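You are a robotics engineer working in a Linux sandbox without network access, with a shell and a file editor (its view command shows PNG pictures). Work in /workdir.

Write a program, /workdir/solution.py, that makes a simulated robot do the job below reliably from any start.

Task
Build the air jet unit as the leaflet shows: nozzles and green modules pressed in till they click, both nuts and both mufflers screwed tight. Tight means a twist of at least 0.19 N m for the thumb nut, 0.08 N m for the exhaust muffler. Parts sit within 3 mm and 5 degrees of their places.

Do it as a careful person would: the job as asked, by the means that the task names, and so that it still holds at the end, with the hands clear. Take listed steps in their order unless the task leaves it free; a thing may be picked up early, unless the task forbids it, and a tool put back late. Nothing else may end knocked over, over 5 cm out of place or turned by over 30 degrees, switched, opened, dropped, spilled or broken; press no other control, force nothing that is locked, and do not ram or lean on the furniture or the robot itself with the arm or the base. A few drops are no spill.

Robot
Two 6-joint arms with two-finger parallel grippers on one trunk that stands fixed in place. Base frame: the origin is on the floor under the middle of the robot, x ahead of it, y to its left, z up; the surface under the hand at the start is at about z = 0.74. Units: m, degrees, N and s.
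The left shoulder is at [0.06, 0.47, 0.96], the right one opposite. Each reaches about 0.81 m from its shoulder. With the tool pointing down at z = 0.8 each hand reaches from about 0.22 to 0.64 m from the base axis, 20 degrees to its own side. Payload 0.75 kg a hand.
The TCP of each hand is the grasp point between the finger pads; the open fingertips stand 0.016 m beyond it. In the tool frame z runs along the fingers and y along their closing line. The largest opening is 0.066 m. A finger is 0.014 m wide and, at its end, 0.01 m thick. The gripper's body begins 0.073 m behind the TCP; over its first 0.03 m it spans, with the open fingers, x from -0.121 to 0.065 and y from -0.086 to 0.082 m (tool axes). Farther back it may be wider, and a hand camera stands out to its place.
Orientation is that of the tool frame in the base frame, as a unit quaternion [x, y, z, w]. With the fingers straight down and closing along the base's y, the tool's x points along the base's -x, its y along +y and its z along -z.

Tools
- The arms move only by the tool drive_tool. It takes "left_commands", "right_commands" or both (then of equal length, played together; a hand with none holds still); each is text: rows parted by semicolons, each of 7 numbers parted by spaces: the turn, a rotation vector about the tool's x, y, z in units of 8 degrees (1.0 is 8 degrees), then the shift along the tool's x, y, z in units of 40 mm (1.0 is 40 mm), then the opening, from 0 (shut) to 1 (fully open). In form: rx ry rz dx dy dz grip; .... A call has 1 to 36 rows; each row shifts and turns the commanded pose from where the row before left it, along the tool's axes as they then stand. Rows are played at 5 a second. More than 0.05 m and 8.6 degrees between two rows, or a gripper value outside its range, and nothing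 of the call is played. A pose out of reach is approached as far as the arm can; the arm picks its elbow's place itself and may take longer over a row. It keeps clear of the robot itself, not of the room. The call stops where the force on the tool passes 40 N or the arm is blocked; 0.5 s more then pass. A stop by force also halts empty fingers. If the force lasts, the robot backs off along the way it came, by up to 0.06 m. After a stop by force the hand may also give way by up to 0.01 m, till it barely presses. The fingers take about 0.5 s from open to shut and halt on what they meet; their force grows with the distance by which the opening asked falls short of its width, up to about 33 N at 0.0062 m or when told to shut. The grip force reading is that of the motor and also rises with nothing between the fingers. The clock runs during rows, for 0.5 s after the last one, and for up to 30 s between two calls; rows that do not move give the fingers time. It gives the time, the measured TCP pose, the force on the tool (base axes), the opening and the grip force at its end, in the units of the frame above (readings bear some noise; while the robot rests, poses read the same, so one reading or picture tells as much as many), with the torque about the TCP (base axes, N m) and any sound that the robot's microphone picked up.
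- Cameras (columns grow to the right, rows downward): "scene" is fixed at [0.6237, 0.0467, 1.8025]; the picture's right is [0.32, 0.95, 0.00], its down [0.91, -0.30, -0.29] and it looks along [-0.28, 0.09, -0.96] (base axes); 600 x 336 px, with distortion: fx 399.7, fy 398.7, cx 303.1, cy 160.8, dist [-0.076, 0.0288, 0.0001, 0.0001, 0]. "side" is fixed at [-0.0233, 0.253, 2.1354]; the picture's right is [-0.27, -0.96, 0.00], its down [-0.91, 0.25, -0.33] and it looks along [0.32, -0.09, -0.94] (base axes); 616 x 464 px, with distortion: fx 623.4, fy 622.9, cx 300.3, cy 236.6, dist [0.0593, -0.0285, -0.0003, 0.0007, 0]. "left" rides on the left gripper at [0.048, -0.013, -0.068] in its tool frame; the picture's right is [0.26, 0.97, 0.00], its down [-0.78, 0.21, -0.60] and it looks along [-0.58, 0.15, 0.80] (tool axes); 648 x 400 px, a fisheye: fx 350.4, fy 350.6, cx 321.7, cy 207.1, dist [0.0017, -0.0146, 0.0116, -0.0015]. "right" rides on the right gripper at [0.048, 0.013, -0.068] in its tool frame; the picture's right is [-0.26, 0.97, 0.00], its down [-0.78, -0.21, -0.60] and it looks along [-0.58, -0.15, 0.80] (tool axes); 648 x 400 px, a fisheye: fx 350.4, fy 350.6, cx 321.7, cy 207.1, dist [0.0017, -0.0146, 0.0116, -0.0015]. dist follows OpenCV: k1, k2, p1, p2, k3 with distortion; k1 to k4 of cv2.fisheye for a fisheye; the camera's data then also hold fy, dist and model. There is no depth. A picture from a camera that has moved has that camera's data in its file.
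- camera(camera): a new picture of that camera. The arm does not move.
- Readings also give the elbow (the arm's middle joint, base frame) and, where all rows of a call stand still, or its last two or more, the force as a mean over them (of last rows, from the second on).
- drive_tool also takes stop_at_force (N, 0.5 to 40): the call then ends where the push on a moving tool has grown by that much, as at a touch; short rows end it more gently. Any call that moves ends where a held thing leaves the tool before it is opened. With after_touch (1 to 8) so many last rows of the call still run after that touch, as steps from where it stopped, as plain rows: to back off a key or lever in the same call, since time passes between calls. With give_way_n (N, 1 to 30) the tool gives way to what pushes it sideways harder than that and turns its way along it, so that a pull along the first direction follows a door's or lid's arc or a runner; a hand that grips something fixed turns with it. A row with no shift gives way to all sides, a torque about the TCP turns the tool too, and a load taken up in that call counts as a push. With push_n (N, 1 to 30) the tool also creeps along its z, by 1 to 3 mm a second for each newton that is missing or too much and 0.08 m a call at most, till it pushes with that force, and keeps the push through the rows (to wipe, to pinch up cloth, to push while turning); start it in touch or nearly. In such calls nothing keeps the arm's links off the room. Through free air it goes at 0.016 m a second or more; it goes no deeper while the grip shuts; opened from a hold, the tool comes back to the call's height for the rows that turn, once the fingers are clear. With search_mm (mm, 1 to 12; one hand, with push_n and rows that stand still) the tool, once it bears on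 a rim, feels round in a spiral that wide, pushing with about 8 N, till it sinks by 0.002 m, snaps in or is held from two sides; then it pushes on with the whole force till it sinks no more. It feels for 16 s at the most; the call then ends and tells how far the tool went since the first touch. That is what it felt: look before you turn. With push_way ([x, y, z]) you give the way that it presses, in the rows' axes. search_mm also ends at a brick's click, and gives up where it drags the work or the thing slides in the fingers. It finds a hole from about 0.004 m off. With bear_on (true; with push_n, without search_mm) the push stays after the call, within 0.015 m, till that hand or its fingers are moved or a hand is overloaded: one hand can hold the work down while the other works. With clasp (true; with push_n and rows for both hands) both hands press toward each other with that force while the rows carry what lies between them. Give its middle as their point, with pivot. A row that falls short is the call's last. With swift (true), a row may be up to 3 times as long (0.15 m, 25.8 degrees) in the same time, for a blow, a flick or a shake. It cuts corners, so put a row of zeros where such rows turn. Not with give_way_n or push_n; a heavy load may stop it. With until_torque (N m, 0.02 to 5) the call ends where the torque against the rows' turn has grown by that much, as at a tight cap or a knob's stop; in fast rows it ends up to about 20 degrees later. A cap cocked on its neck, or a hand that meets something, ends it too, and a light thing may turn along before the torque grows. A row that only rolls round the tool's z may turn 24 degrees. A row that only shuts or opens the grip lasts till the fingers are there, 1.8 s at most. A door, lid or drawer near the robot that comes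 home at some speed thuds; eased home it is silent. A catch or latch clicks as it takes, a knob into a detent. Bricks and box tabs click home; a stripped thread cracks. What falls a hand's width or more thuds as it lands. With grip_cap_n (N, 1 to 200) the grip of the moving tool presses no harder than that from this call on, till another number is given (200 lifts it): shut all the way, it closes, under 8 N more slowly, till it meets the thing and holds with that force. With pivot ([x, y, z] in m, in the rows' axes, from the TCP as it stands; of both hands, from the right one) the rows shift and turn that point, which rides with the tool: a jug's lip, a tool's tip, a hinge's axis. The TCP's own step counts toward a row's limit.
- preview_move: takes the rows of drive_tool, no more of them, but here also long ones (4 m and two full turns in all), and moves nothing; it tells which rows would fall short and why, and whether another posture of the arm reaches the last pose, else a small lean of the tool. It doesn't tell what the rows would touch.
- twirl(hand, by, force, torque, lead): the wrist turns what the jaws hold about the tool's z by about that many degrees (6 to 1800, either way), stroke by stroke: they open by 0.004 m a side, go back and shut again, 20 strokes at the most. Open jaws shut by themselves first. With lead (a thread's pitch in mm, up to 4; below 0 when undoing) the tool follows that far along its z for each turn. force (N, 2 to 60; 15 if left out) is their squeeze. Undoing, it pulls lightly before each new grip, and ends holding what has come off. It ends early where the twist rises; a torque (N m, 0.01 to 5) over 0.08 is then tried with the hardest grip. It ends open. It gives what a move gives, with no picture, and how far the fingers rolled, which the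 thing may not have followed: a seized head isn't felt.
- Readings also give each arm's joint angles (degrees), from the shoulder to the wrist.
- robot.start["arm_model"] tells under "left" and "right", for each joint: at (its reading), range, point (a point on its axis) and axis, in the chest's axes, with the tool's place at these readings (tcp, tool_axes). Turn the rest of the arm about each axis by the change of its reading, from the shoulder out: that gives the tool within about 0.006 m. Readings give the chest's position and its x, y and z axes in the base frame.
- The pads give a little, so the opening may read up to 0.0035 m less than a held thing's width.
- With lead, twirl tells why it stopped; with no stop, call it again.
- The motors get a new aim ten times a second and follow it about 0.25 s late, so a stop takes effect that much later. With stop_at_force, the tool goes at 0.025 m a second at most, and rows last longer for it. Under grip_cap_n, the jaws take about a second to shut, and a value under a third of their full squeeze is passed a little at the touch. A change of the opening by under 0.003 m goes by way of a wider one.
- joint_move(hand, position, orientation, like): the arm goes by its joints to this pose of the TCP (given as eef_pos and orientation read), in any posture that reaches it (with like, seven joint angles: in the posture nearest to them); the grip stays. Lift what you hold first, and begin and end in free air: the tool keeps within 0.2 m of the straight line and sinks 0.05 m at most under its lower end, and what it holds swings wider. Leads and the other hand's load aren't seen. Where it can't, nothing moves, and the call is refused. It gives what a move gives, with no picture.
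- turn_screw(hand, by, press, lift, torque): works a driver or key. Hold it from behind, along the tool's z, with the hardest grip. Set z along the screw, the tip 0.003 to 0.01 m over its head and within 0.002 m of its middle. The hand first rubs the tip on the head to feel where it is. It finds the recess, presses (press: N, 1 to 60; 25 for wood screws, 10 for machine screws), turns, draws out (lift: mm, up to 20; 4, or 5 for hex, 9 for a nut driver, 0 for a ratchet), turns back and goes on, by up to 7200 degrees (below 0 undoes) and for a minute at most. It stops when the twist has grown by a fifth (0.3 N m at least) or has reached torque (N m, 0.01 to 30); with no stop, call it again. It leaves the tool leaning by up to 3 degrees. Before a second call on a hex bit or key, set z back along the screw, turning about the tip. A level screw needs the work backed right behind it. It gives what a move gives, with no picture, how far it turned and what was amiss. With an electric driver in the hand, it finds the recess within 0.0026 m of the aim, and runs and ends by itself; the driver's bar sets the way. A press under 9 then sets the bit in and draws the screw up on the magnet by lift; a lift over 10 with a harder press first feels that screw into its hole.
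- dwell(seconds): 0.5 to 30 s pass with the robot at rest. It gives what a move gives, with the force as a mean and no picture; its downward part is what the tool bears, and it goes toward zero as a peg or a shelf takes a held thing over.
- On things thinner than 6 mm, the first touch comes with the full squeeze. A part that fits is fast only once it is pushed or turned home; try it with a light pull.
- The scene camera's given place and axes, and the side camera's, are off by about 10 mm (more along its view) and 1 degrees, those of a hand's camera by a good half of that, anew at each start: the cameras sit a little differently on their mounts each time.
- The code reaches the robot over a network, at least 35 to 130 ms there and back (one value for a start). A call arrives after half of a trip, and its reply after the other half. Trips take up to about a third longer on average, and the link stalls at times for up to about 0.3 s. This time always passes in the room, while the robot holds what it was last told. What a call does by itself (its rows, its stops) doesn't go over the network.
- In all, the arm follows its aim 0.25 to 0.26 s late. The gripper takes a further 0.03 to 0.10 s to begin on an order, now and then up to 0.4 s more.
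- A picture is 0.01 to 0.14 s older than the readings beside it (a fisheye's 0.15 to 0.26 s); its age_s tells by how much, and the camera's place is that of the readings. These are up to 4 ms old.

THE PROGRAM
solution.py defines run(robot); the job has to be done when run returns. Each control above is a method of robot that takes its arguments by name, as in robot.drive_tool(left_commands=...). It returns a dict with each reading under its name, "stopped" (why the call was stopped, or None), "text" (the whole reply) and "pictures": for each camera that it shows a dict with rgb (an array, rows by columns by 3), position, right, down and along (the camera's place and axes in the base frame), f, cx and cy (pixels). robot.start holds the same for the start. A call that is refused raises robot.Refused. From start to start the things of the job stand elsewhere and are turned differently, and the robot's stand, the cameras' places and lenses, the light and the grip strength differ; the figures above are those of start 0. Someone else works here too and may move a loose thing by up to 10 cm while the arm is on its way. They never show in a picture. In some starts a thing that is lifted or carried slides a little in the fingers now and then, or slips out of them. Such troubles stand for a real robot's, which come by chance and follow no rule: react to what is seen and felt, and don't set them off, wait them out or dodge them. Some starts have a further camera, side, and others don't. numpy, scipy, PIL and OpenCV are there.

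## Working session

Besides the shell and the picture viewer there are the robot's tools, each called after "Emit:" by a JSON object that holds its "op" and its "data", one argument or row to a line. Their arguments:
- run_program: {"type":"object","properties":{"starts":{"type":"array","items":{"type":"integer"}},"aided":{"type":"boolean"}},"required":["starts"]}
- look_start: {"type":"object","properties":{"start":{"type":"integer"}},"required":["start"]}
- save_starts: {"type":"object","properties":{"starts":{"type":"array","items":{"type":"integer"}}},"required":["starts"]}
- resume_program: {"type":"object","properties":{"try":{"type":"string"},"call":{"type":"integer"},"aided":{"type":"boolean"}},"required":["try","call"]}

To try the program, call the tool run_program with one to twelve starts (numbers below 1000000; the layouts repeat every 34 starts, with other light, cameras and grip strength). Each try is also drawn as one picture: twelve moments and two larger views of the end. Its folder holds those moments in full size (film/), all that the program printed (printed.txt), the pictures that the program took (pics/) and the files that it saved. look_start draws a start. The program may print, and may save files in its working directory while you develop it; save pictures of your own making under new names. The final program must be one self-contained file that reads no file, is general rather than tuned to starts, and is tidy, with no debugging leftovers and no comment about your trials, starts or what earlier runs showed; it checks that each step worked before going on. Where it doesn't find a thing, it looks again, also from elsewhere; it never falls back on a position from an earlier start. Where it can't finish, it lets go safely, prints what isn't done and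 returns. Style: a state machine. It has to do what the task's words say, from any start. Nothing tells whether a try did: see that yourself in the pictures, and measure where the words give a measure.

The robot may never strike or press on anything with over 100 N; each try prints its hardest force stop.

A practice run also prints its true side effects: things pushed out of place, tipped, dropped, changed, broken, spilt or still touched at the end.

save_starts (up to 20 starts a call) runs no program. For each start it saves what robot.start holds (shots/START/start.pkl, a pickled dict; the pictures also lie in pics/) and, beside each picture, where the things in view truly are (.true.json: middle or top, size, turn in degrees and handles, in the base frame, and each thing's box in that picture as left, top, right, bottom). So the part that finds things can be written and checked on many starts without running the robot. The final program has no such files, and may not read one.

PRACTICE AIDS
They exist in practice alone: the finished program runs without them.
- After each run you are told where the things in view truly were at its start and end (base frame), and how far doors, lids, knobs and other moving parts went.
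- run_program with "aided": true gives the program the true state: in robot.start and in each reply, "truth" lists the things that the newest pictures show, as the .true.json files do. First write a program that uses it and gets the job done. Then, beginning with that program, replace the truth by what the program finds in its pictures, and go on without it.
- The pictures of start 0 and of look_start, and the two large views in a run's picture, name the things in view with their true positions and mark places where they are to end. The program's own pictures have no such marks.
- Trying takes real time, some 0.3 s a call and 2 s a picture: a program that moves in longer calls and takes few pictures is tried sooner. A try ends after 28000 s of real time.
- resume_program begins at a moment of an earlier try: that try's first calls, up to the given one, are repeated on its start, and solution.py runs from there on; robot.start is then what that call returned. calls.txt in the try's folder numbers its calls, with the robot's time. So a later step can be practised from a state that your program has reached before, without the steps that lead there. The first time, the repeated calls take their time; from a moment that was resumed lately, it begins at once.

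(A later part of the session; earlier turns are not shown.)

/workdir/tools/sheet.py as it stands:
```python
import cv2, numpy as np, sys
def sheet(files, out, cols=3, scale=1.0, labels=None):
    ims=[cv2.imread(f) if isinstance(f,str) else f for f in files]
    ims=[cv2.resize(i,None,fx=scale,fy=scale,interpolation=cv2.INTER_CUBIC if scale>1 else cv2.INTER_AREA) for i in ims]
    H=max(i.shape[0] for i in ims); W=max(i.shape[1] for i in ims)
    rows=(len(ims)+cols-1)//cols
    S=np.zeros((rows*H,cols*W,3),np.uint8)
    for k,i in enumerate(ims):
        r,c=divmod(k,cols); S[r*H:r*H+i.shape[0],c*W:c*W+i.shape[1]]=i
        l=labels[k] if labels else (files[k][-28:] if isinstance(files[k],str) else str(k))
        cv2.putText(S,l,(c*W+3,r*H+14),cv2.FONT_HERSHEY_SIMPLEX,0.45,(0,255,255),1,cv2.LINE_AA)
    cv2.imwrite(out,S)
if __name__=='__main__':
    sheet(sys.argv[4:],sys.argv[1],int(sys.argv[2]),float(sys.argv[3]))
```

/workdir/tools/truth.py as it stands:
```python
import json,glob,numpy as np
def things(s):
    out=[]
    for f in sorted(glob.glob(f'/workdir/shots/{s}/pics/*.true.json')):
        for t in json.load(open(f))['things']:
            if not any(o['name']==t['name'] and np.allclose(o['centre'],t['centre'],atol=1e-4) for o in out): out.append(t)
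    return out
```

View /workdir/v/a.png

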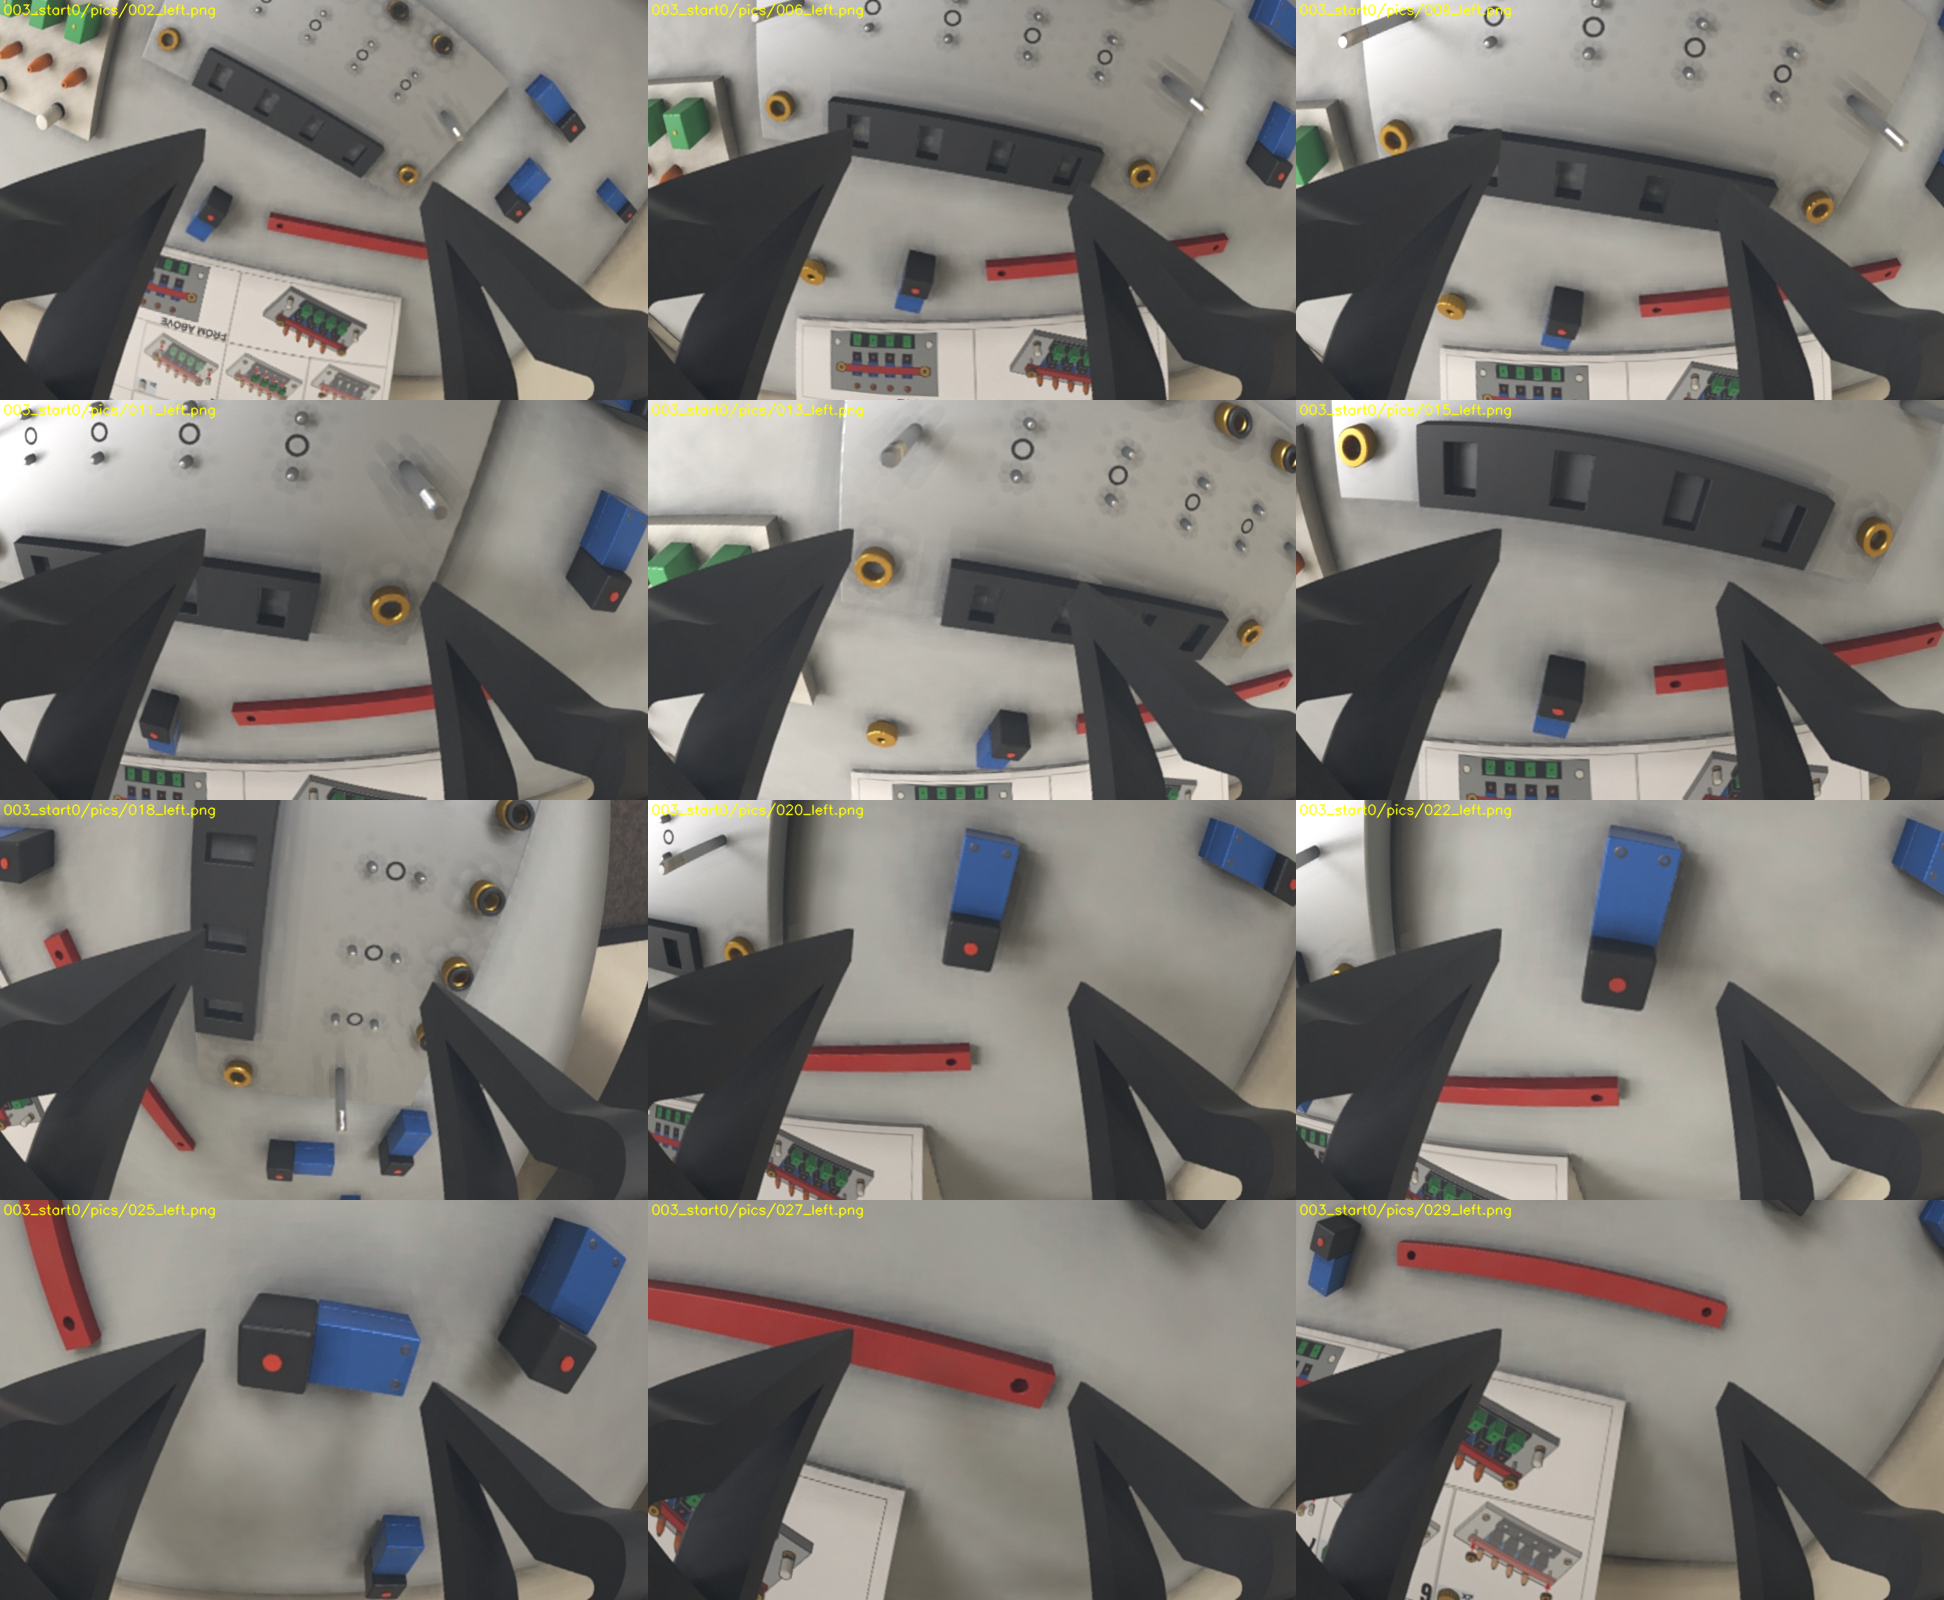

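View /workdir/v/b.png

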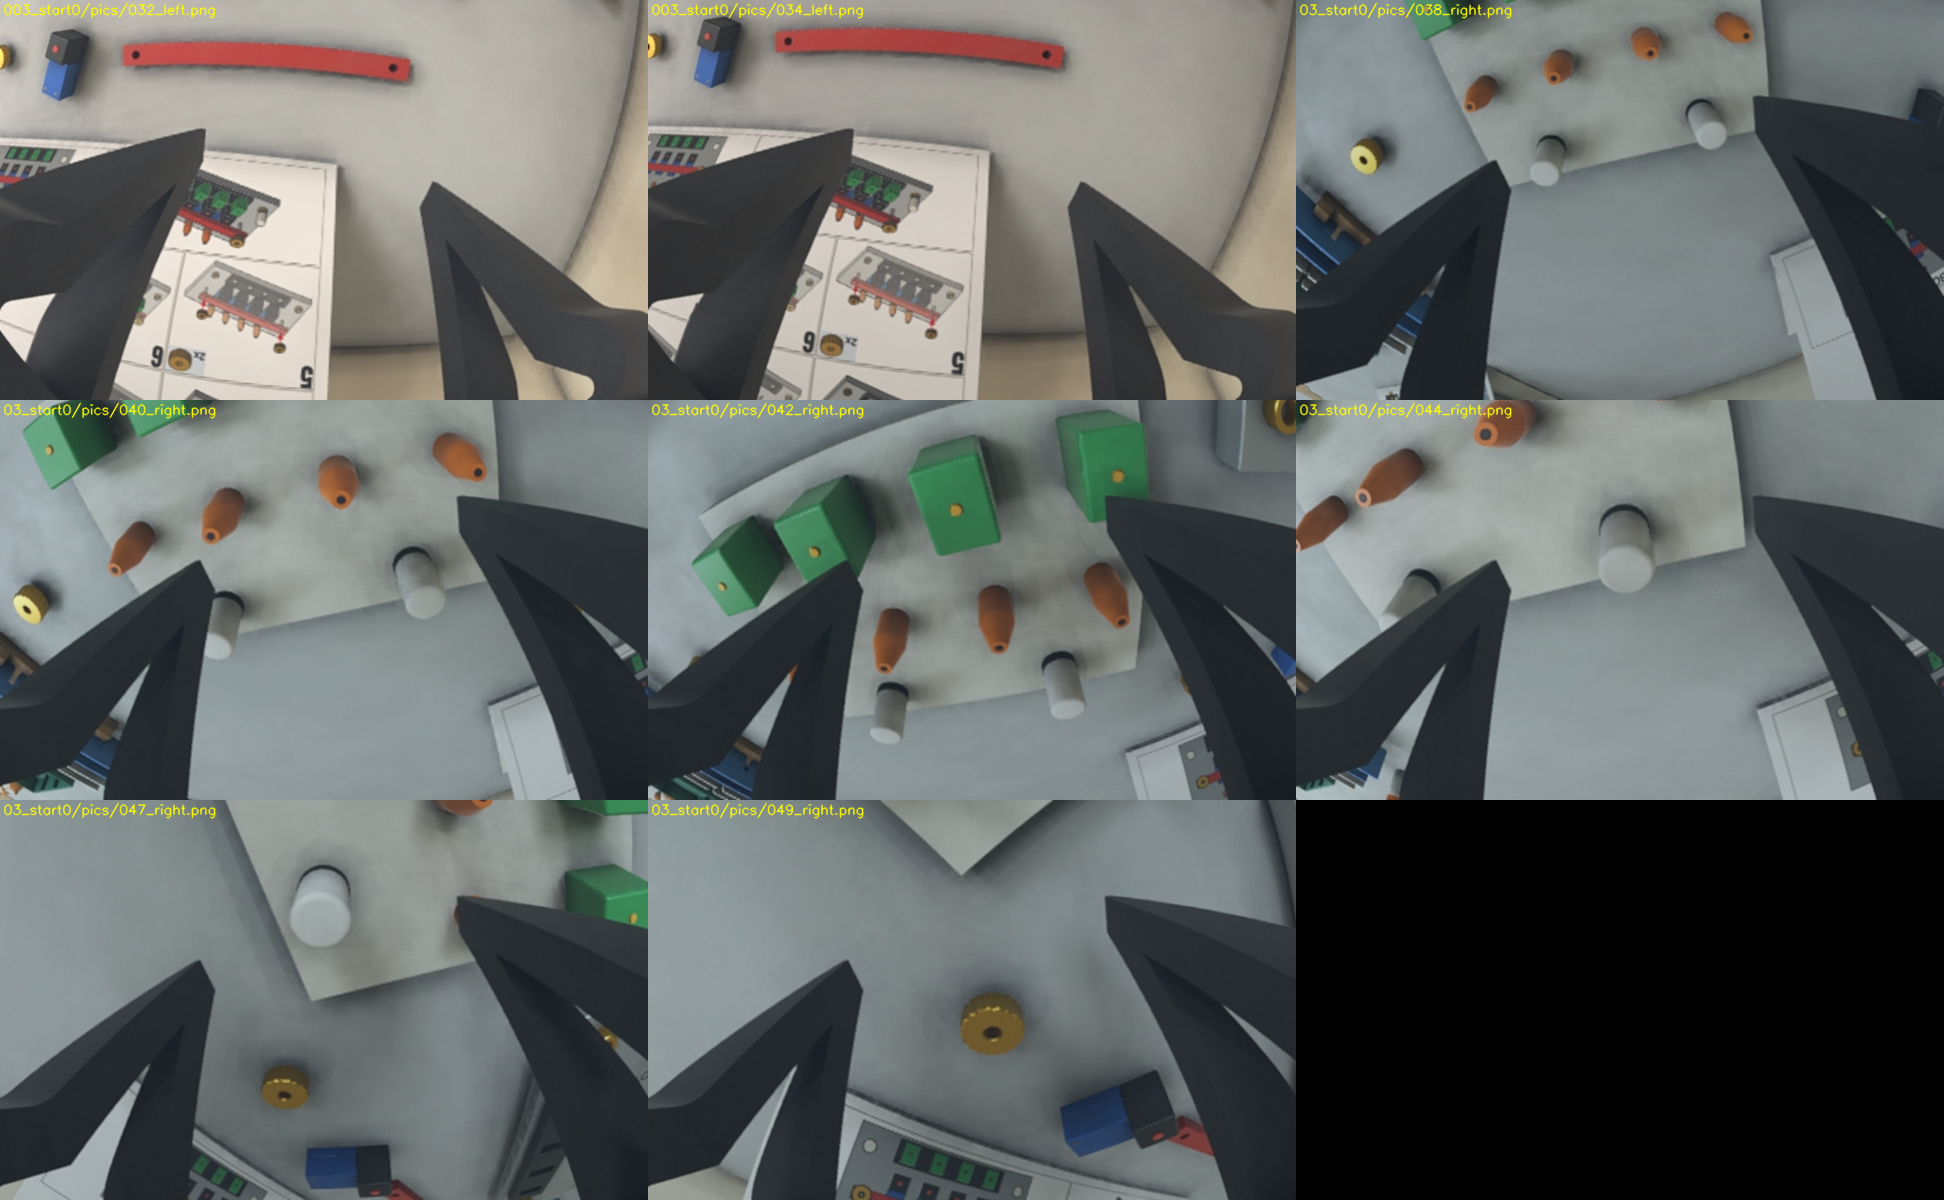

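```bash
cd /workdir; cat > tools/kin.py <<'E'
import numpy as np, pickle
from scipy.spatial.transform import Rotation as Rot
def fk(m,q):
    p=np.array(m['tcp']);R=np.array(m['tool_axes']).T
    for i in range(6,-1,-1):
        a=np.array(m['axis'][i])
        if not a.any(): continue
        r=Rot.from_rotvec(a/np.linalg.norm(a)*np.radians(q[i]-m['at'][i])).as_matrix()
        c=np.array(m['point'][i]); p=c+r@(p-c); R=r@R
    return p,R
E
python3 -c "
import sys; sys.path.insert(0,'tools')
from kin import *
from truth import *
for s in (0,1,2,3,21):
  st=pickle.load(open(f'shots/{s}/start.pkl','rb'))
  for h in ('left','right'):
    m=st['arm_model'][h];P=np.array(m['point'])
    print(s,h,P[0],P[1],[round(float(np.linalg.norm(a-b)),4) for a,b in ((P[3],P[1]),(P[5],P[3]),(P[5],m['tcp']))],st['chest position'],st['chest axes'][0], np.round(fk(m,[0,0,0,90,0,0,0])[0],4))
for s in range(34):
    T=things(s); st=pickle.load(open(f'shots/{s}/start.pkl','rb'))
    L=np.array([.06,.47]);Rr=np.array([.06,-.47])
    def g(n): return [t for t in T if t['name']==n]
    M=g('valve manifold')[0]; c=np.array(M['centre'][:2]); a=np.radians(M['yaw']); R=np.array([[np.cos(a),-np.sin(a)],[np.sin(a),np.cos(a)]])
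    d=lambda P,S:np.round([np.linalg.norm(np.array(p[:2])-S) for p in P],2)
    studs=[c+R@[x,0.01] for x in (-.108,.108)]; ports=[c+R@[x,-.05] for x in (-.118,.118)]
    tr=[t['centre'] for t in g('air nozzle')+g('driver module')+g('exhaust muffler')]
    print(s,'studL',d(studs,L).max(),'portL',d(ports,L).max(),'trayL',d(tr,L).min(),d(tr,L).max(),'trayR',d(tr,Rr).max(),'valveL',d([t['centre'] for t in g('solenoid valve')],L).max(),'barL',d([g('clamp bar')[0]['centre']],L)[0],'nut',[(float(d([t['centre']],L)[0]),float(d([t['centre']],Rr)[0])) for t in g('thumb nut')],np.round(st['left_eef_pos'],2),np.round(st['right_eef_pos'],2))
"
```

```text
0 left [ 0.06   0.47  -0.048] [0.06 0.47 0.  ] [0.3058, 0.3, 0.1997] [0.0001, 0.0001, 0.9599] [1.0, -0.0004, 0.0] [0.6192 0.47   0.3001]
0 right [ 0.06   -0.47   -0.0481] [ 0.06 -0.47  0.  ] [0.3058, 0.3, 0.1997] [0.0001, 0.0001, 0.9599] [1.0, -0.0004, 0.0] [ 0.6193 -0.4701  0.3   ]
1 left [ 0.06   0.47  -0.048] [0.06 0.47 0.  ] [0.3059, 0.2999, 0.1997] [0.0001, 0.0, 0.96] [1.0, -0.0004, 0.0] [0.6192 0.47   0.3001]
1 right [ 0.06   -0.47   -0.0481] [ 0.06 -0.47  0.  ] [0.3058, 0.3, 0.1998] [0.0001, 0.0, 0.96] [1.0, -0.0004, 0.0] [ 0.6193 -0.4701  0.3001]
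2 left [ 0.06   0.47  -0.048] [0.06 0.47 0.  ] [0.3059, 0.2999, 0.1997] [0.0002, -0.0001, 0.9599] [1.0, -0.0004, 0.0] [0.6193 0.4701 0.3   ]
2 right [ 0.06   -0.47   -0.0481] [ 0.06 -0.47  0.  ] [0.3059, 0.3, 0.1998] [0.0002, -0.0001, 0.9599] [1.0, -0.0004, 0.0] [ 0.6193 -0.4699  0.3002]
3 left [ 0.06   0.47  -0.048] [0.06 0.47 0.  ] [0.3058, 0.3, 0.1997] [0.0, -0.0001, 0.9599] [1.0, -0.0004, 0.0] [0.6193 0.47   0.3   ]
3 right [ 0.06   -0.47   -0.0481] [ 0.06 -0.47  0.  ] [0.3059, 0.2999, 0.1998] [0.0, -0.0001, 0.9599] [1.0, -0.0004, 0.0] [ 0.6193 -0.47    0.3001]
21 left [ 0.06   0.47  -0.048] [0.06 0.47 0.  ] [0.3058, 0.3001, 0.1997] [0.0, -0.0001, 0.9598] [1.0, -0.0004, 0.0] [0.6193 0.4699 0.3001]
21 right [ 0.06   -0.47   -0.0481] [ 0.06 -0.47  0.  ] [0.3059, 0.3, 0.1997] [0.0, -0.0001, 0.9598] [1.0, -0.0004, 0.0] [ 0.6192 -0.4701  0.3   ]
0 studL 0.47 portL 0.53 trayL 0.59 0.72 trayR 0.54 valveL 0.63 barL 0.54 nut [(0.68, 0.65)] [0.36 0.21 1.  ] [ 0.27 -0.1   1.07]
1 studL 0.48 portL 0.44 trayL 0.64 0.78 trayR 0.64 valveL 0.45 barL 0.52 nut [(0.66, 0.73)] [0.34 0.24 1.08] [ 0.29 -0.03  1.05]
2 studL 0.54 portL 0.54 trayL 0.5 0.65 trayR 0.6 valveL 0.44 barL 0.4 nut [(0.36, 0.98)] [0.28 0.35 1.09] [ 0.35 -0.01  0.96]
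3 studL 0.49 portL 0.53 trayL 0.53 0.67 trayR 0.55 valveL 0.5 barL 0.55 nut [(0.63, 0.85)] [0.34 0.24 1.03] [ 0.28 -0.07  1.05]
4 studL 0.5 portL 0.47 trayL 0.59 0.73 trayR 0.64 valveL 0.44 barL 0.53 nut [(0.46, 0.86)] [0.41 0.31 1.06] [ 0.35 -0.01  0.95]
5 studL 0.51 portL 0.48 trayL 0.55 0.7 trayR 0.58 valveL 0.53 barL 0.6 nut [(0.5, 0.99)] [0.35 0.24 1.03] [ 0.35 -0.02  0.95]
6 studL 0.52 portL 0.56 trayL 0.63 0.77 trayR 0.5 valveL 0.52 barL 0.57 nut [(0.8, 0.59)] [0.31 0.17 1.05] [ 0.28 -0.07  1.06]
7 studL 0.5 portL 0.54 trayL 0.57 0.72 trayR 0.54 valveL 0.52 barL 0.62 nut [(0.55, 0.47)] [0.3  0.19 1.08] [ 0.28 -0.07  1.07]
8 studL 0.5 portL 0.55 trayL 0.53 0.68 trayR 0.6 valveL 0.59 barL 0.47 nut [(0.71, 0.72)] [0.36 0.22 1.01] [ 0.28 -0.07  1.06]
9 studL 0.52 portL 0.49 trayL 0.6 0.73 trayR 0.52 valveL 0.58 barL 0.51 nut [(0.62, 0.71)] [0.26 0.13 1.08] [ 0.27 -0.09  1.06]
10 studL 0.49 portL 0.46 trayL 0.59 0.73 trayR 0.59 valveL 0.6 barL 0.53 nut [(0.82, 0.68)] [0.33 0.3  1.03] [ 0.35 -0.    0.95]
11 studL 0.61 portL 0.65 trayL 0.55 0.69 trayR 0.61 valveL 0.68 barL 0.61 nut [(0.71, 0.65)] [0.31 0.17 1.07] [ 0.32 -0.15  1.06]
12 studL 0.55 portL 0.52 trayL 0.57 0.72 trayR 0.56 valveL 0.62 barL 0.7 nut [(0.62, 0.88)] [0.36 0.22 1.  ] [ 0.34 -0.11  0.95]
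13 studL 0.51 portL 0.49 trayL 0.62 0.77 trayR 0.52 valveL 0.58 barL 0.47 nut [(0.76, 0.63)] [0.31 0.17 1.07] [ 0.33 -0.12  1.05]
14 studL 0.49 portL 0.46 trayL 0.59 0.74 trayR 0.54 valveL 0.5 barL 0.54 nut [(0.58, 0.69)] [0.37 0.31 0.99] [ 0.34 -0.09  0.99]
15 studL 0.6 portL 0.58 trayL 0.63 0.78 trayR 0.57 valveL 0.72 barL 0.46 nut [(0.6, 0.87)] [0.26 0.12 1.08] [ 0.27 -0.11  1.06]
16 studL 0.52 portL 0.51 trayL 0.62 0.76 trayR 0.51 valveL 0.64 barL 0.41 nut [(0.51, 0.86)] [0.4  0.22 1.  ] [ 0.27 -0.09  1.07]
17 studL 0.51 portL 0.54 trayL 0.58 0.72 trayR 0.53 valveL 0.47 barL 0.53 nut [(0.53, 0.74)] [0.33 0.25 1.08] [ 0.28 -0.06  1.06]
18 studL 0.56 portL 0.53 trayL 0.61 0.75 trayR 0.62 valveL 0.61 barL 0.67 nut [(0.71, 0.68)] [0.42 0.3  0.98] [ 0.28 -0.08  1.04]
19 studL 0.56 portL 0.55 trayL 0.6 0.75 trayR 0.54 valveL 0.47 barL 0.58 nut [(0.8, 0.69)] [0.46 0.34 0.99] [ 0.28 -0.04  1.01]
20 studL 0.51 portL 0.55 trayL 0.59 0.73 trayR 0.55 valveL 0.41 barL 0.51 nut [(0.58, 0.89)] [0.35 0.23 1.08] [ 0.27 -0.09  1.06]
21 studL 0.51 portL 0.48 trayL 0.54 0.69 trayR 0.59 valveL 0.56 barL 0.62 nut [(0.79, 0.45)] [0.37 0.2  1.  ] [ 0.37 -0.66  0.94]
22 studL 0.45 portL 0.43 trayL 0.53 0.67 trayR 0.53 valveL 0.42 barL 0.41 nut [(0.53, 0.91)] [0.39 0.38 0.98] [0.35 0.01 0.95]
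23 studL 0.55 portL 0.53 trayL 0.64 0.79 trayR 0.56 valveL 0.5 barL 0.71 nut [(0.6, 0.97)] [0.37 0.28 1.02] [ 0.34 -0.09  0.98]
24 studL 0.49 portL 0.48 trayL 0.64 0.78 trayR 0.54 valveL 0.43 barL 0.59 nut [(0.46, 0.84)] [0.43 0.25 0.98] [ 0.27 -0.1   1.06]
25 studL 0.56 portL 0.53 trayL 0.67 0.82 trayR 0.64 valveL 0.53 barL 0.61 nut [(0.67, 0.93)] [0.4  0.28 1.02] [ 0.33 -0.12  1.03]
26 studL 0.56 portL 0.52 trayL 0.63 0.74 trayR 0.54 valveL 0.5 barL 0.57 nut [(0.8, 0.66)] [0.38 0.3  1.05] [ 0.34 -0.11  1.01]
27 studL 0.64 portL 0.62 trayL 0.57 0.71 trayR 0.69 valveL 0.66 barL 0.52 nut [(0.7, 0.75)] [0.34 0.24 1.07] [ 0.35 -0.06  1.02]
28 studL 0.53 portL 0.51 trayL 0.65 0.8 trayR 0.64 valveL 0.54 barL 0.53 nut [(0.68, 0.79)] [0.35 0.23 1.01] [ 0.35 -0.69  1.04]
29 studL 0.61 portL 0.58 trayL 0.67 0.78 trayR 0.62 valveL 0.65 barL 0.6 nut [(0.71, 0.79)] [0.39 0.29 1.06] [ 0.35 -0.07  0.96]
30 studL 0.54 portL 0.59 trayL 0.57 0.71 trayR 0.5 valveL 0.43 barL 0.5 nut [(0.65, 0.67)] [0.35 0.23 1.06] [ 0.33 -0.11  1.01]
31 studL 0.38 portL 0.44 trayL 0.51 0.66 trayR 0.58 valveL 0.5 barL 0.44 nut [(0.56, 0.69)] [0.34 0.35 0.98] [ 0.35 -0.    0.96]
32 studL 0.55 portL 0.51 trayL 0.58 0.73 trayR 0.6 valveL 0.58 barL 0.68 nut [(0.78, 0.68)] [0.39 0.26 1.05] [ 0.28 -0.08  1.07]
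33 studL 0.55 portL 0.51 trayL 0.56 0.7 trayR 0.58 valveL 0.56 barL 0.67 nut [(0.55, 0.98)] [0.43 0.36 1.01] [ 0.34 -0.08  1.  ]
```

```bash
cd /workdir
cat > probe.py <<'E'
import numpy as np, pickle, time
from scipy.spatial.transform import Rotation as Rot
def down(yaw, pitch=0.0):
    return Rot.from_euler('z', yaw, degrees=True) * Rot.from_quat([0, 1, 0, 0]) * Rot.from_euler('y', pitch, degrees=True)
class P:
    def __init__(s, robot):
        s.r = robot; s.last = robot.start; s.log = []
        s.cmd = {h: s.pose(h) for h in ('left', 'right')}; s.grip = {'left': 1.0, 'right': 1.0}
    def pose(s, h): return np.array(s.last[h + '_eef_pos']), Rot.from_quat(s.last[h + '_orientation'])
    def go(s, h, p, R, grip=None, step=0.03, hold=0, say=True, tag='', **kw):
        if grip is not None: s.grip[h] = grip
        grip = s.grip[h]
        p = np.array(p, float); p0, R0 = s.cmd[h]
        rv = (R0.inv() * R).as_rotvec()
        n = max(1, int(np.ceil(max(np.linalg.norm(p - p0) / step, np.degrees(np.linalg.norm(rv)) / 8))))
        rows = []
        for i in range(n):
            d = (R0 * Rot.from_rotvec(rv * i / n)).inv().apply((p - p0) / n) / 0.04
            rows.append(' '.join('%.5f' % v for v in [*(np.degrees(rv) / n / 8), *d, grip]))
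        rows += ['0 0 0 0 0 0 %f' % grip] * hold
        s.last = s.r.drive_tool(**{h + '_commands': ';'.join(rows)}, **kw)
        s.cmd[h] = (p, R); pm, Rm = s.pose(h)
        s.log.append(dict(kind='go', tag=tag, hand=h, cmd=(p, R.as_quat()), rep=s.last))
        if say: print('go', h, np.round(p, 4), 'err mm', np.round((pm - p) * 1000, 1), 'deg', np.round(np.degrees((Rm * R.inv()).as_rotvec()), 2), s.last[h + '_contact_force'], s.last[h+'_width'], s.last['stopped'], 't', s.last['t'])
        if s.last['stopped']: print(s.extra()); s.cmd[h] = (pm, Rm)
    def extra(s):
        return ' | '.join(l for l in s.last['text'].split('\n') if not l.startswith(('left_', 'right_', 'chest', 't:', 'left joints', 'right joints')))
    def pic(s, c, tag=''):
        r = s.r.camera(camera=c); s.log.append(dict(kind='pic', tag=tag, hand=c, rep=r, last=s.last)); return r
    def save(s): pickle.dump(s.log, open('log.pkl', 'wb'))
E
cat > solution.py <<'E'
import sys; sys.path.insert(0, '/workdir')
from probe import *
def run(robot):
    s = P(robot); rng = np.random.default_rng(0)
    for g in (1, .75, .5, .3, .15, 0):
        s.go('left', [0.45, 0.5, 0.80], down(0), grip=g, hold=2, say=False); s.pic('left', 'fing')
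    s.go('left', [0.40, 0.3, 0.9], down(0), grip=1, say=False)
    a = np.radians(68); M = lambda x, y, z: [0.369 + x * np.cos(a) - y * np.sin(a), 0.171 + x * np.sin(a) + y * np.cos(a), z]
    for (x, y, z, yaw, pit) in [(0, .03, .86, -22, 0), (0, .06, .82, -22, 0), (.07, .05, .80, -22, 0), (-.07, .05, .80, -22, 0), (.05, 0, .82, -22, -30), (-.05, -.02, .82, -22, -30), (-.08, 0, .83, -70, -35), (-.05, 0, .83, -112, 0), (.02, 0, .83, -112, -30), (.05, 0.02, .83, 68, 0), (.06, .0, .84, 20, -25), (0, -.03, .85, 120, 0)]:
        s.go('left', M(x, y, z + .02), down(yaw, pit), hold=1); s.pic('left', 'man')
    s.go('left', M(0, 0, .86), down(-22), say=False)
    c = np.array(M(0, 0, .85))
    for k in range(50):
        amp = [.012, .004, .002][k % 3]
        p = s.cmd['left'][0]; p = p + rng.normal(0, amp, 3) + .2 * (c - p)
        R = Rot.from_rotvec(np.radians(rng.normal(0, amp * 100, 3))) * down(-22)
        s.go('left', p, R, say=False, tag='fric')
        if k % 3 == 0: s.pic('left', 'fric')
    s.go('left', M(.165, .0, .86), down(-22), grip=0)
    s.go('left', M(.165, .0, .768), down(-22))
    for k in range(8):
        s.go('left', M(.155 - .01 * k, .0, .768), down(-22), step=.005)
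    s.pic('left'); print([t for t in s.pic('side')['truth'] if t['name'] == 'valve manifold'])
    s.go('left', M(.17, .0, .78), down(-22))
    s.go('left', M(.17, .0, .9), down(-22))
    s.go('right', [.36, -.245, .86], down(-19), grip=0)
    s.go('right', [.36, -.245, .764], down(-19))
    for k in range(8):
        s.go('right', [.36 + .0033 * k, -.235 + .0095 * k, .764], down(-19), step=.005)
    s.pic('right')
    s.go('right', [.36, -.245, .78], down(-19))
    s.go('right', [.36, -.245, .9], down(-19))
    s.save()
E
```

```text
(no output)
```

Emit:
{"op": "run_program", "data": {
  "starts": [0],
  "aided": true
}}

```text
start 0: the program ran to its end; ended at 111 s after 132 calls; force stops 0; side effects: none; picture: runs/004_start0/film.png
truly, at the start (base frame, m): valve manifold middle [0.369, 0.171, 0.773], turned 68.0 degrees; solenoid valve middle [0.433, 0.552, 0.756], turned 164.0 degrees; solenoid valve middle [0.358, 0.386, 0.756], turned 155.0 degrees; solenoid valve middle [0.551, 0.079, 0.756], turned -119.0 degrees; solenoid valve middle [0.452, 0.396, 0.756], turned 72.0 degrees; clamp bar middle [0.56, 0.26, 0.745], turned 87.0 degrees; driver module middle [0.354, -0.036, 0.764], turned -109.0 degrees; air nozzle middle [0.406, -0.054, 0.763], turned 161.0 degrees; driver module middle [0.339, -0.08, 0.764], turned -109.0 degrees; air nozzle middle [0.391, -0.098, 0.763], turned 161.0 degrees; driver module middle [0.325, -0.124, 0.764], turned -109.0 degrees; air nozzle middle [0.377, -0.141, 0.763], turned 161.0 degrees; driver module middle [0.31, -0.167, 0.764], turned -109.0 degrees; air nozzle middle [0.362, -0.185, 0.763], turned 161.0 degrees; thumb nut middle [0.529, -0.017, 0.748], turned -170.0 degrees; exhaust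 muffler middle [0.446, -0.092, 0.765], turned 161.0 degrees
truly, at the end (base frame, m): valve manifold middle [0.366, 0.192, 0.773], turned 70.0 degrees; solenoid valve middle [0.433, 0.552, 0.756], turned 164.0 degrees; solenoid valve middle [0.358, 0.386, 0.756], turned 155.0 degrees; solenoid valve middle [0.551, 0.079, 0.756], turned -119.0 degrees; solenoid valve middle [0.452, 0.396, 0.756], turned 72.0 degrees; clamp bar middle [0.56, 0.26, 0.745], turned 87.0 degrees; driver module middle [0.352, 0.005, 0.764], turned -101.0 degrees; air nozzle middle [0.407, -0.005, 0.763], turned 168.0 degrees; driver module middle [0.344, -0.04, 0.764], turned -101.0 degrees; air nozzle middle [0.397, -0.05, 0.763], turned 170.0 degrees; driver module middle [0.335, -0.085, 0.764], turned -101.0 degrees; air nozzle middle [0.389, -0.094, 0.763], turned 170.0 degrees; driver module middle [0.327, -0.13, 0.764], turned -99.0 degrees; air nozzle middle [0.38, -0.139, 0.763], turned 169.0 degrees; thumb nut middle [0.529, -0.017, 0.748], turned -170.0 degrees; exhaust muffler middle [0.451, -0.036, 0.765], turned 169.0 degrees
err mm [ -21.4 -228.4   11.2] deg [   4.33  -18.36 -166.48] [6.1, -10.7, -2.6] 0.0 None t 87.2
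go left [0.4158 0.2869 0.768 ] err mm [ -20.3 -217.9   12. ] deg [   4.65  -19.51 -167.05] [5.9, -13.9, -3.4] 0.0 None t 88.1
go left [0.4121 0.2776 0.768 ] err mm [ -18.3 -204.9   13.6] deg [   4.7   -20.28 -167.67] [4.7, -16.8, -2.9] 0.0 None t 89.3
go left [0.4083 0.2684 0.768 ] err mm [ -15.5 -190.2   14.3] deg [   4.79  -20.87 -168.07] [2.9, -16.4, 0.3] 0.0 None t 90.2
go left [0.4046 0.2591 0.768 ] err mm [ -11.8 -175.5   14.3] deg [   4.73  -21.23 -168.37] [2.2, -16.7, 0.8] 0.0 None t 91.2
go left [0.4008 0.2498 0.768 ] err mm [  -6.9 -157.8   14.5] deg [   5.    -21.65 -168.44] [1.7, -17.3, 1.5] 0.0 None t 92.4
[{'name': 'valve manifold', 'centre': [0.366, 0.191, 0.773], 'size': [0.27, 0.15, 0.067], 'yaw': 70.0, 'tilt': 0, 'foot_top_z': [0.74, 0.807]}]
go left [0.4327 0.3286 0.78  ] err mm [ -35.8 -278.7   22.8] deg [   4.28  -17.61 -165.98] [-2.7, 3.2, 0.7] 0.0 None t 93.7
go left [0.4327 0.3286 0.9   ] err mm [ -48.  -257.6    6.3] deg [   3.16  -16.39 -166.45] [1.2, -0.8, -1.4] 0.0 None t 95.1
go right [ 0.36  -0.245  0.86 ] err mm [0.4 3.9 5.7] deg [ 0.81 -0.02 -0.  ] [0.7, 0.4, 1.8] 0.0 None t 97.6
go right [ 0.36  -0.245  0.764] err mm [1.8 5.4 5.2] deg [ 0.81 -0.02 -0.  ] [0.8, 1.2, 1.0] 0.0 None t 99.0
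go right [ 0.36  -0.235  0.764] err mm [-0.9 -0.6  1.8] deg [ 0.43  0.51 -0.  ] [-2.2, -2.5, 0.9] 0.0 None t 100.2
go right [ 0.3633 -0.2255  0.764 ] err mm [-1.  -0.8  1.4] deg [ 0.43  0.51 -0.  ] [-2.4, -3.0, 1.5] 0.0 None t 101.4
go right [ 0.3666 -0.216   0.764 ] err mm [-2.1 -4.6  1.8] deg [-0.07  0.94 -0.34] [-6.8, -6.8, 6.4] 0.0 None t 102.5
go right [ 0.3699 -0.2065  0.764 ] err mm [ 0.2 -6.5  0.9] deg [-0.19  0.96 -0.58] [-3.0, -5.1, 2.2] 0.0 None t 103.7
go right [ 0.3732 -0.197   0.764 ] err mm [ 0.8 -6.2  0.6] deg [-0.09  0.83 -0.45] [-3.4, -6.0, 1.4] 0.0 None t 104.9
go right [ 0.3765 -0.1875  0.764 ] err mm [ 1.6 -6.6  0.6] deg [-0.21  0.85 -0.58] [-3.6, -7.3, 1.6] 0.0 None t 106.0
go right [ 0.3798 -0.178   0.764 ] err mm [ 2.1 -6.   1.3] deg [-0.21  0.85 -0.58] [-2.7, -5.4, 1.5] 0.0 None t 107.2
go right [ 0.3831 -0.1685  0.764 ] err mm [ 2.4 -6.9  1.3] deg [-0.21  0.85 -0.58] [-2.6, -5.4, 0.8] 0.0 None t 108.6
go right [ 0.36  -0.245  0.78 ] err mm [-1.7  5.  -3.6] deg [0.02 0.81 0.11] [2.3, 2.4, -2.1] 0.0 None t 110.0
go right [ 0.36  -0.245  0.9  ] err mm [-5.1  2.  -8.2] deg [-0.13  1.3   0.24] [-0.6, 0.8, -2.6] 0.0 None t 111.3
```

```bash
cd /workdir; cat > /tmp/a.py <<'E'
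import pickle,numpy as np,sys
sys.path.insert(0,'tools')
from sheet import sheet
L=pickle.load(open('runs/004_start0/log.pkl','rb'))
for e in L:
    if e['kind']=='go' and e['tag']!='fric' and e['hand']=='left': print(np.round(e['cmd'][0],3),e['rep']['left_eef_pos'],e['rep']['left_joint angles'],e['rep']['left_width'], ' | '.join(l for l in e['rep']['text'].split('\n') if not l.startswith(('left_', 'right_', 'chest', 't:', 'left joints', 'right joints')))[:300])
ims=[e['rep']['pictures']['left']['rgb'][...,::-1].copy() for e in L if e['kind']=='pic' and e['tag'] in('fing','man')]
sheet(ims[1:7:2]+ims[6:15],'v/a.png',3,0.85)
E
python3 /tmp/a.py | head -22
```

```text
[0.45 0.5  0.8 ] [0.4478, 0.494, 0.8008] [-3.9, 23.8, 0.0, 110.6, 1.0, 46.0, -4.7] 0.066 
[0.45 0.5  0.8 ] [0.4481, 0.4942, 0.8004] [-3.9, 23.9, 0.0, 110.6, 1.0, 45.9, -4.7] 0.0501 
[0.45 0.5  0.8 ] [0.4481, 0.4942, 0.8] [-3.9, 23.9, 0.0, 110.5, 1.0, 45.9, -4.7] 0.033 
[0.45 0.5  0.8 ] [0.4499, 0.494, 0.8] [-3.9, 24.0, 0.0, 110.5, 1.0, 45.4, -4.7] 0.02 
[0.45 0.5  0.8 ] [0.4497, 0.4932, 0.8] [-4.0, 24.0, 0.0, 110.5, 1.5, 45.5, -5.2] 0.01 
[0.45 0.5  0.8 ] [0.4497, 0.4934, 0.8] [-4.0, 24.0, 0.0, 110.5, 1.4, 45.5, -5.2] 0.0 
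[0.4 0.3 0.9] [0.3972, 0.3022, 0.8932] [26.2, 11.8, 0.0, 107.8, 0.5, 61.4, 25.9] 0.0656 
[0.341 0.182 0.88 ] [0.3419, 0.1849, 0.881] [45.4, 16.4, 0.0, 103.6, -0.1, 60.1, 24.0] 0.0656 
[0.313 0.193 0.84 ] [0.3185, 0.1922, 0.845] [47.1, 16.5, 0.0, 111.8, 0.0, 51.2, 25.3] 0.0656 
[0.349 0.255 0.82 ] [0.3509, 0.2514, 0.8243] [36.9, 16.8, 0.0, 116.5, 0.1, 46.2, 15.0] 0.0656 
[0.296 0.125 0.82 ] [0.2979, 0.1267, 0.8216] [55.3, 25.2, 0.0, 102.8, -0.2, 52.1, 33.4] 0.0656 
[0.388 0.217 0.84 ] [0.3873, 0.2152, 0.837] [42.8, 13.1, 0.0, 126.3, -39.7, 16.1, 56.7] 0.0656 
[0.369 0.117 0.84 ] [0.37, 0.1205, 0.8424] [55.3, 20.6, 0.0, 112.4, -38.8, 26.6, 65.2] 0.0656 
[0.339 0.097 0.85 ] [0.3361, 0.0964, 0.8447] [48.3, 18.3, 0.0, 117.8, 47.0, 16.9, -64.3] 0.0656 
[0.35  0.125 0.85 ] [0.3526, 0.1275, 0.8516] [49.6, 27.1, 0.0, 92.6, -0.2, 60.2, -61.6] 0.0656 
[0.376 0.19  0.85 ] [0.3772, 0.1871, 0.8481] [28.3, 23.1, 0.0, 106.6, 37.9, 53.8, -107.7] 0.0656 
[0.369 0.225 0.85 ] [0.3727, 0.2057, 0.8517] [31.8, 27.8, 0.0, 94.4, 18.4, 71.3, -173.6] 0.0656 left hand out of reach, approached as far as the arm can: row 12 (row 12: joint 6 at its end (1 is at the shoulder); short by 0.003 m and 7.0 degrees)
[0.391 0.227 0.86 ] [0.3732, 0.2056, 0.8531] [32.0, 27.8, 0.0, 93.9, 18.0, 71.8, -173.6] 0.0656 left hand out of reach, approached as far as the arm can: row 1 (row 1: joint 6 at its end (1 is at the shoulder); short by 0.004 m and 7.0 degrees)
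[0.397 0.16  0.87 ] [0.4073, 0.2583, 0.8453] [25.1, 16.4, 0.0, 113.8, 19.5, 41.5, -86.1] 0.0656 
[0.369 0.171 0.86 ] [0.417, 0.2415, 0.8491] [27.3, 18.1, 0.0, 110.1, 17.1, 42.4, -173.7] 0.0656 left hand out of reach, approached as far as the arm can: row 13 (row 13: joint 6 at its end (1 is at the shoulder); short by 0.002 m and 8.0 degrees)
[0.431 0.324 0.86 ] [0.3913, 0.0723, 0.8785] [48.5, 29.9, 0.0, 83.0, 5.4, 55.6, -143.0] 0.0 
[0.431 0.324 0.768] [0.4008, 0.0551, 0.79] [49.1, 41.5, 0.0, 80.7, 5.7, 46.5, -142.9] 0.0 
```

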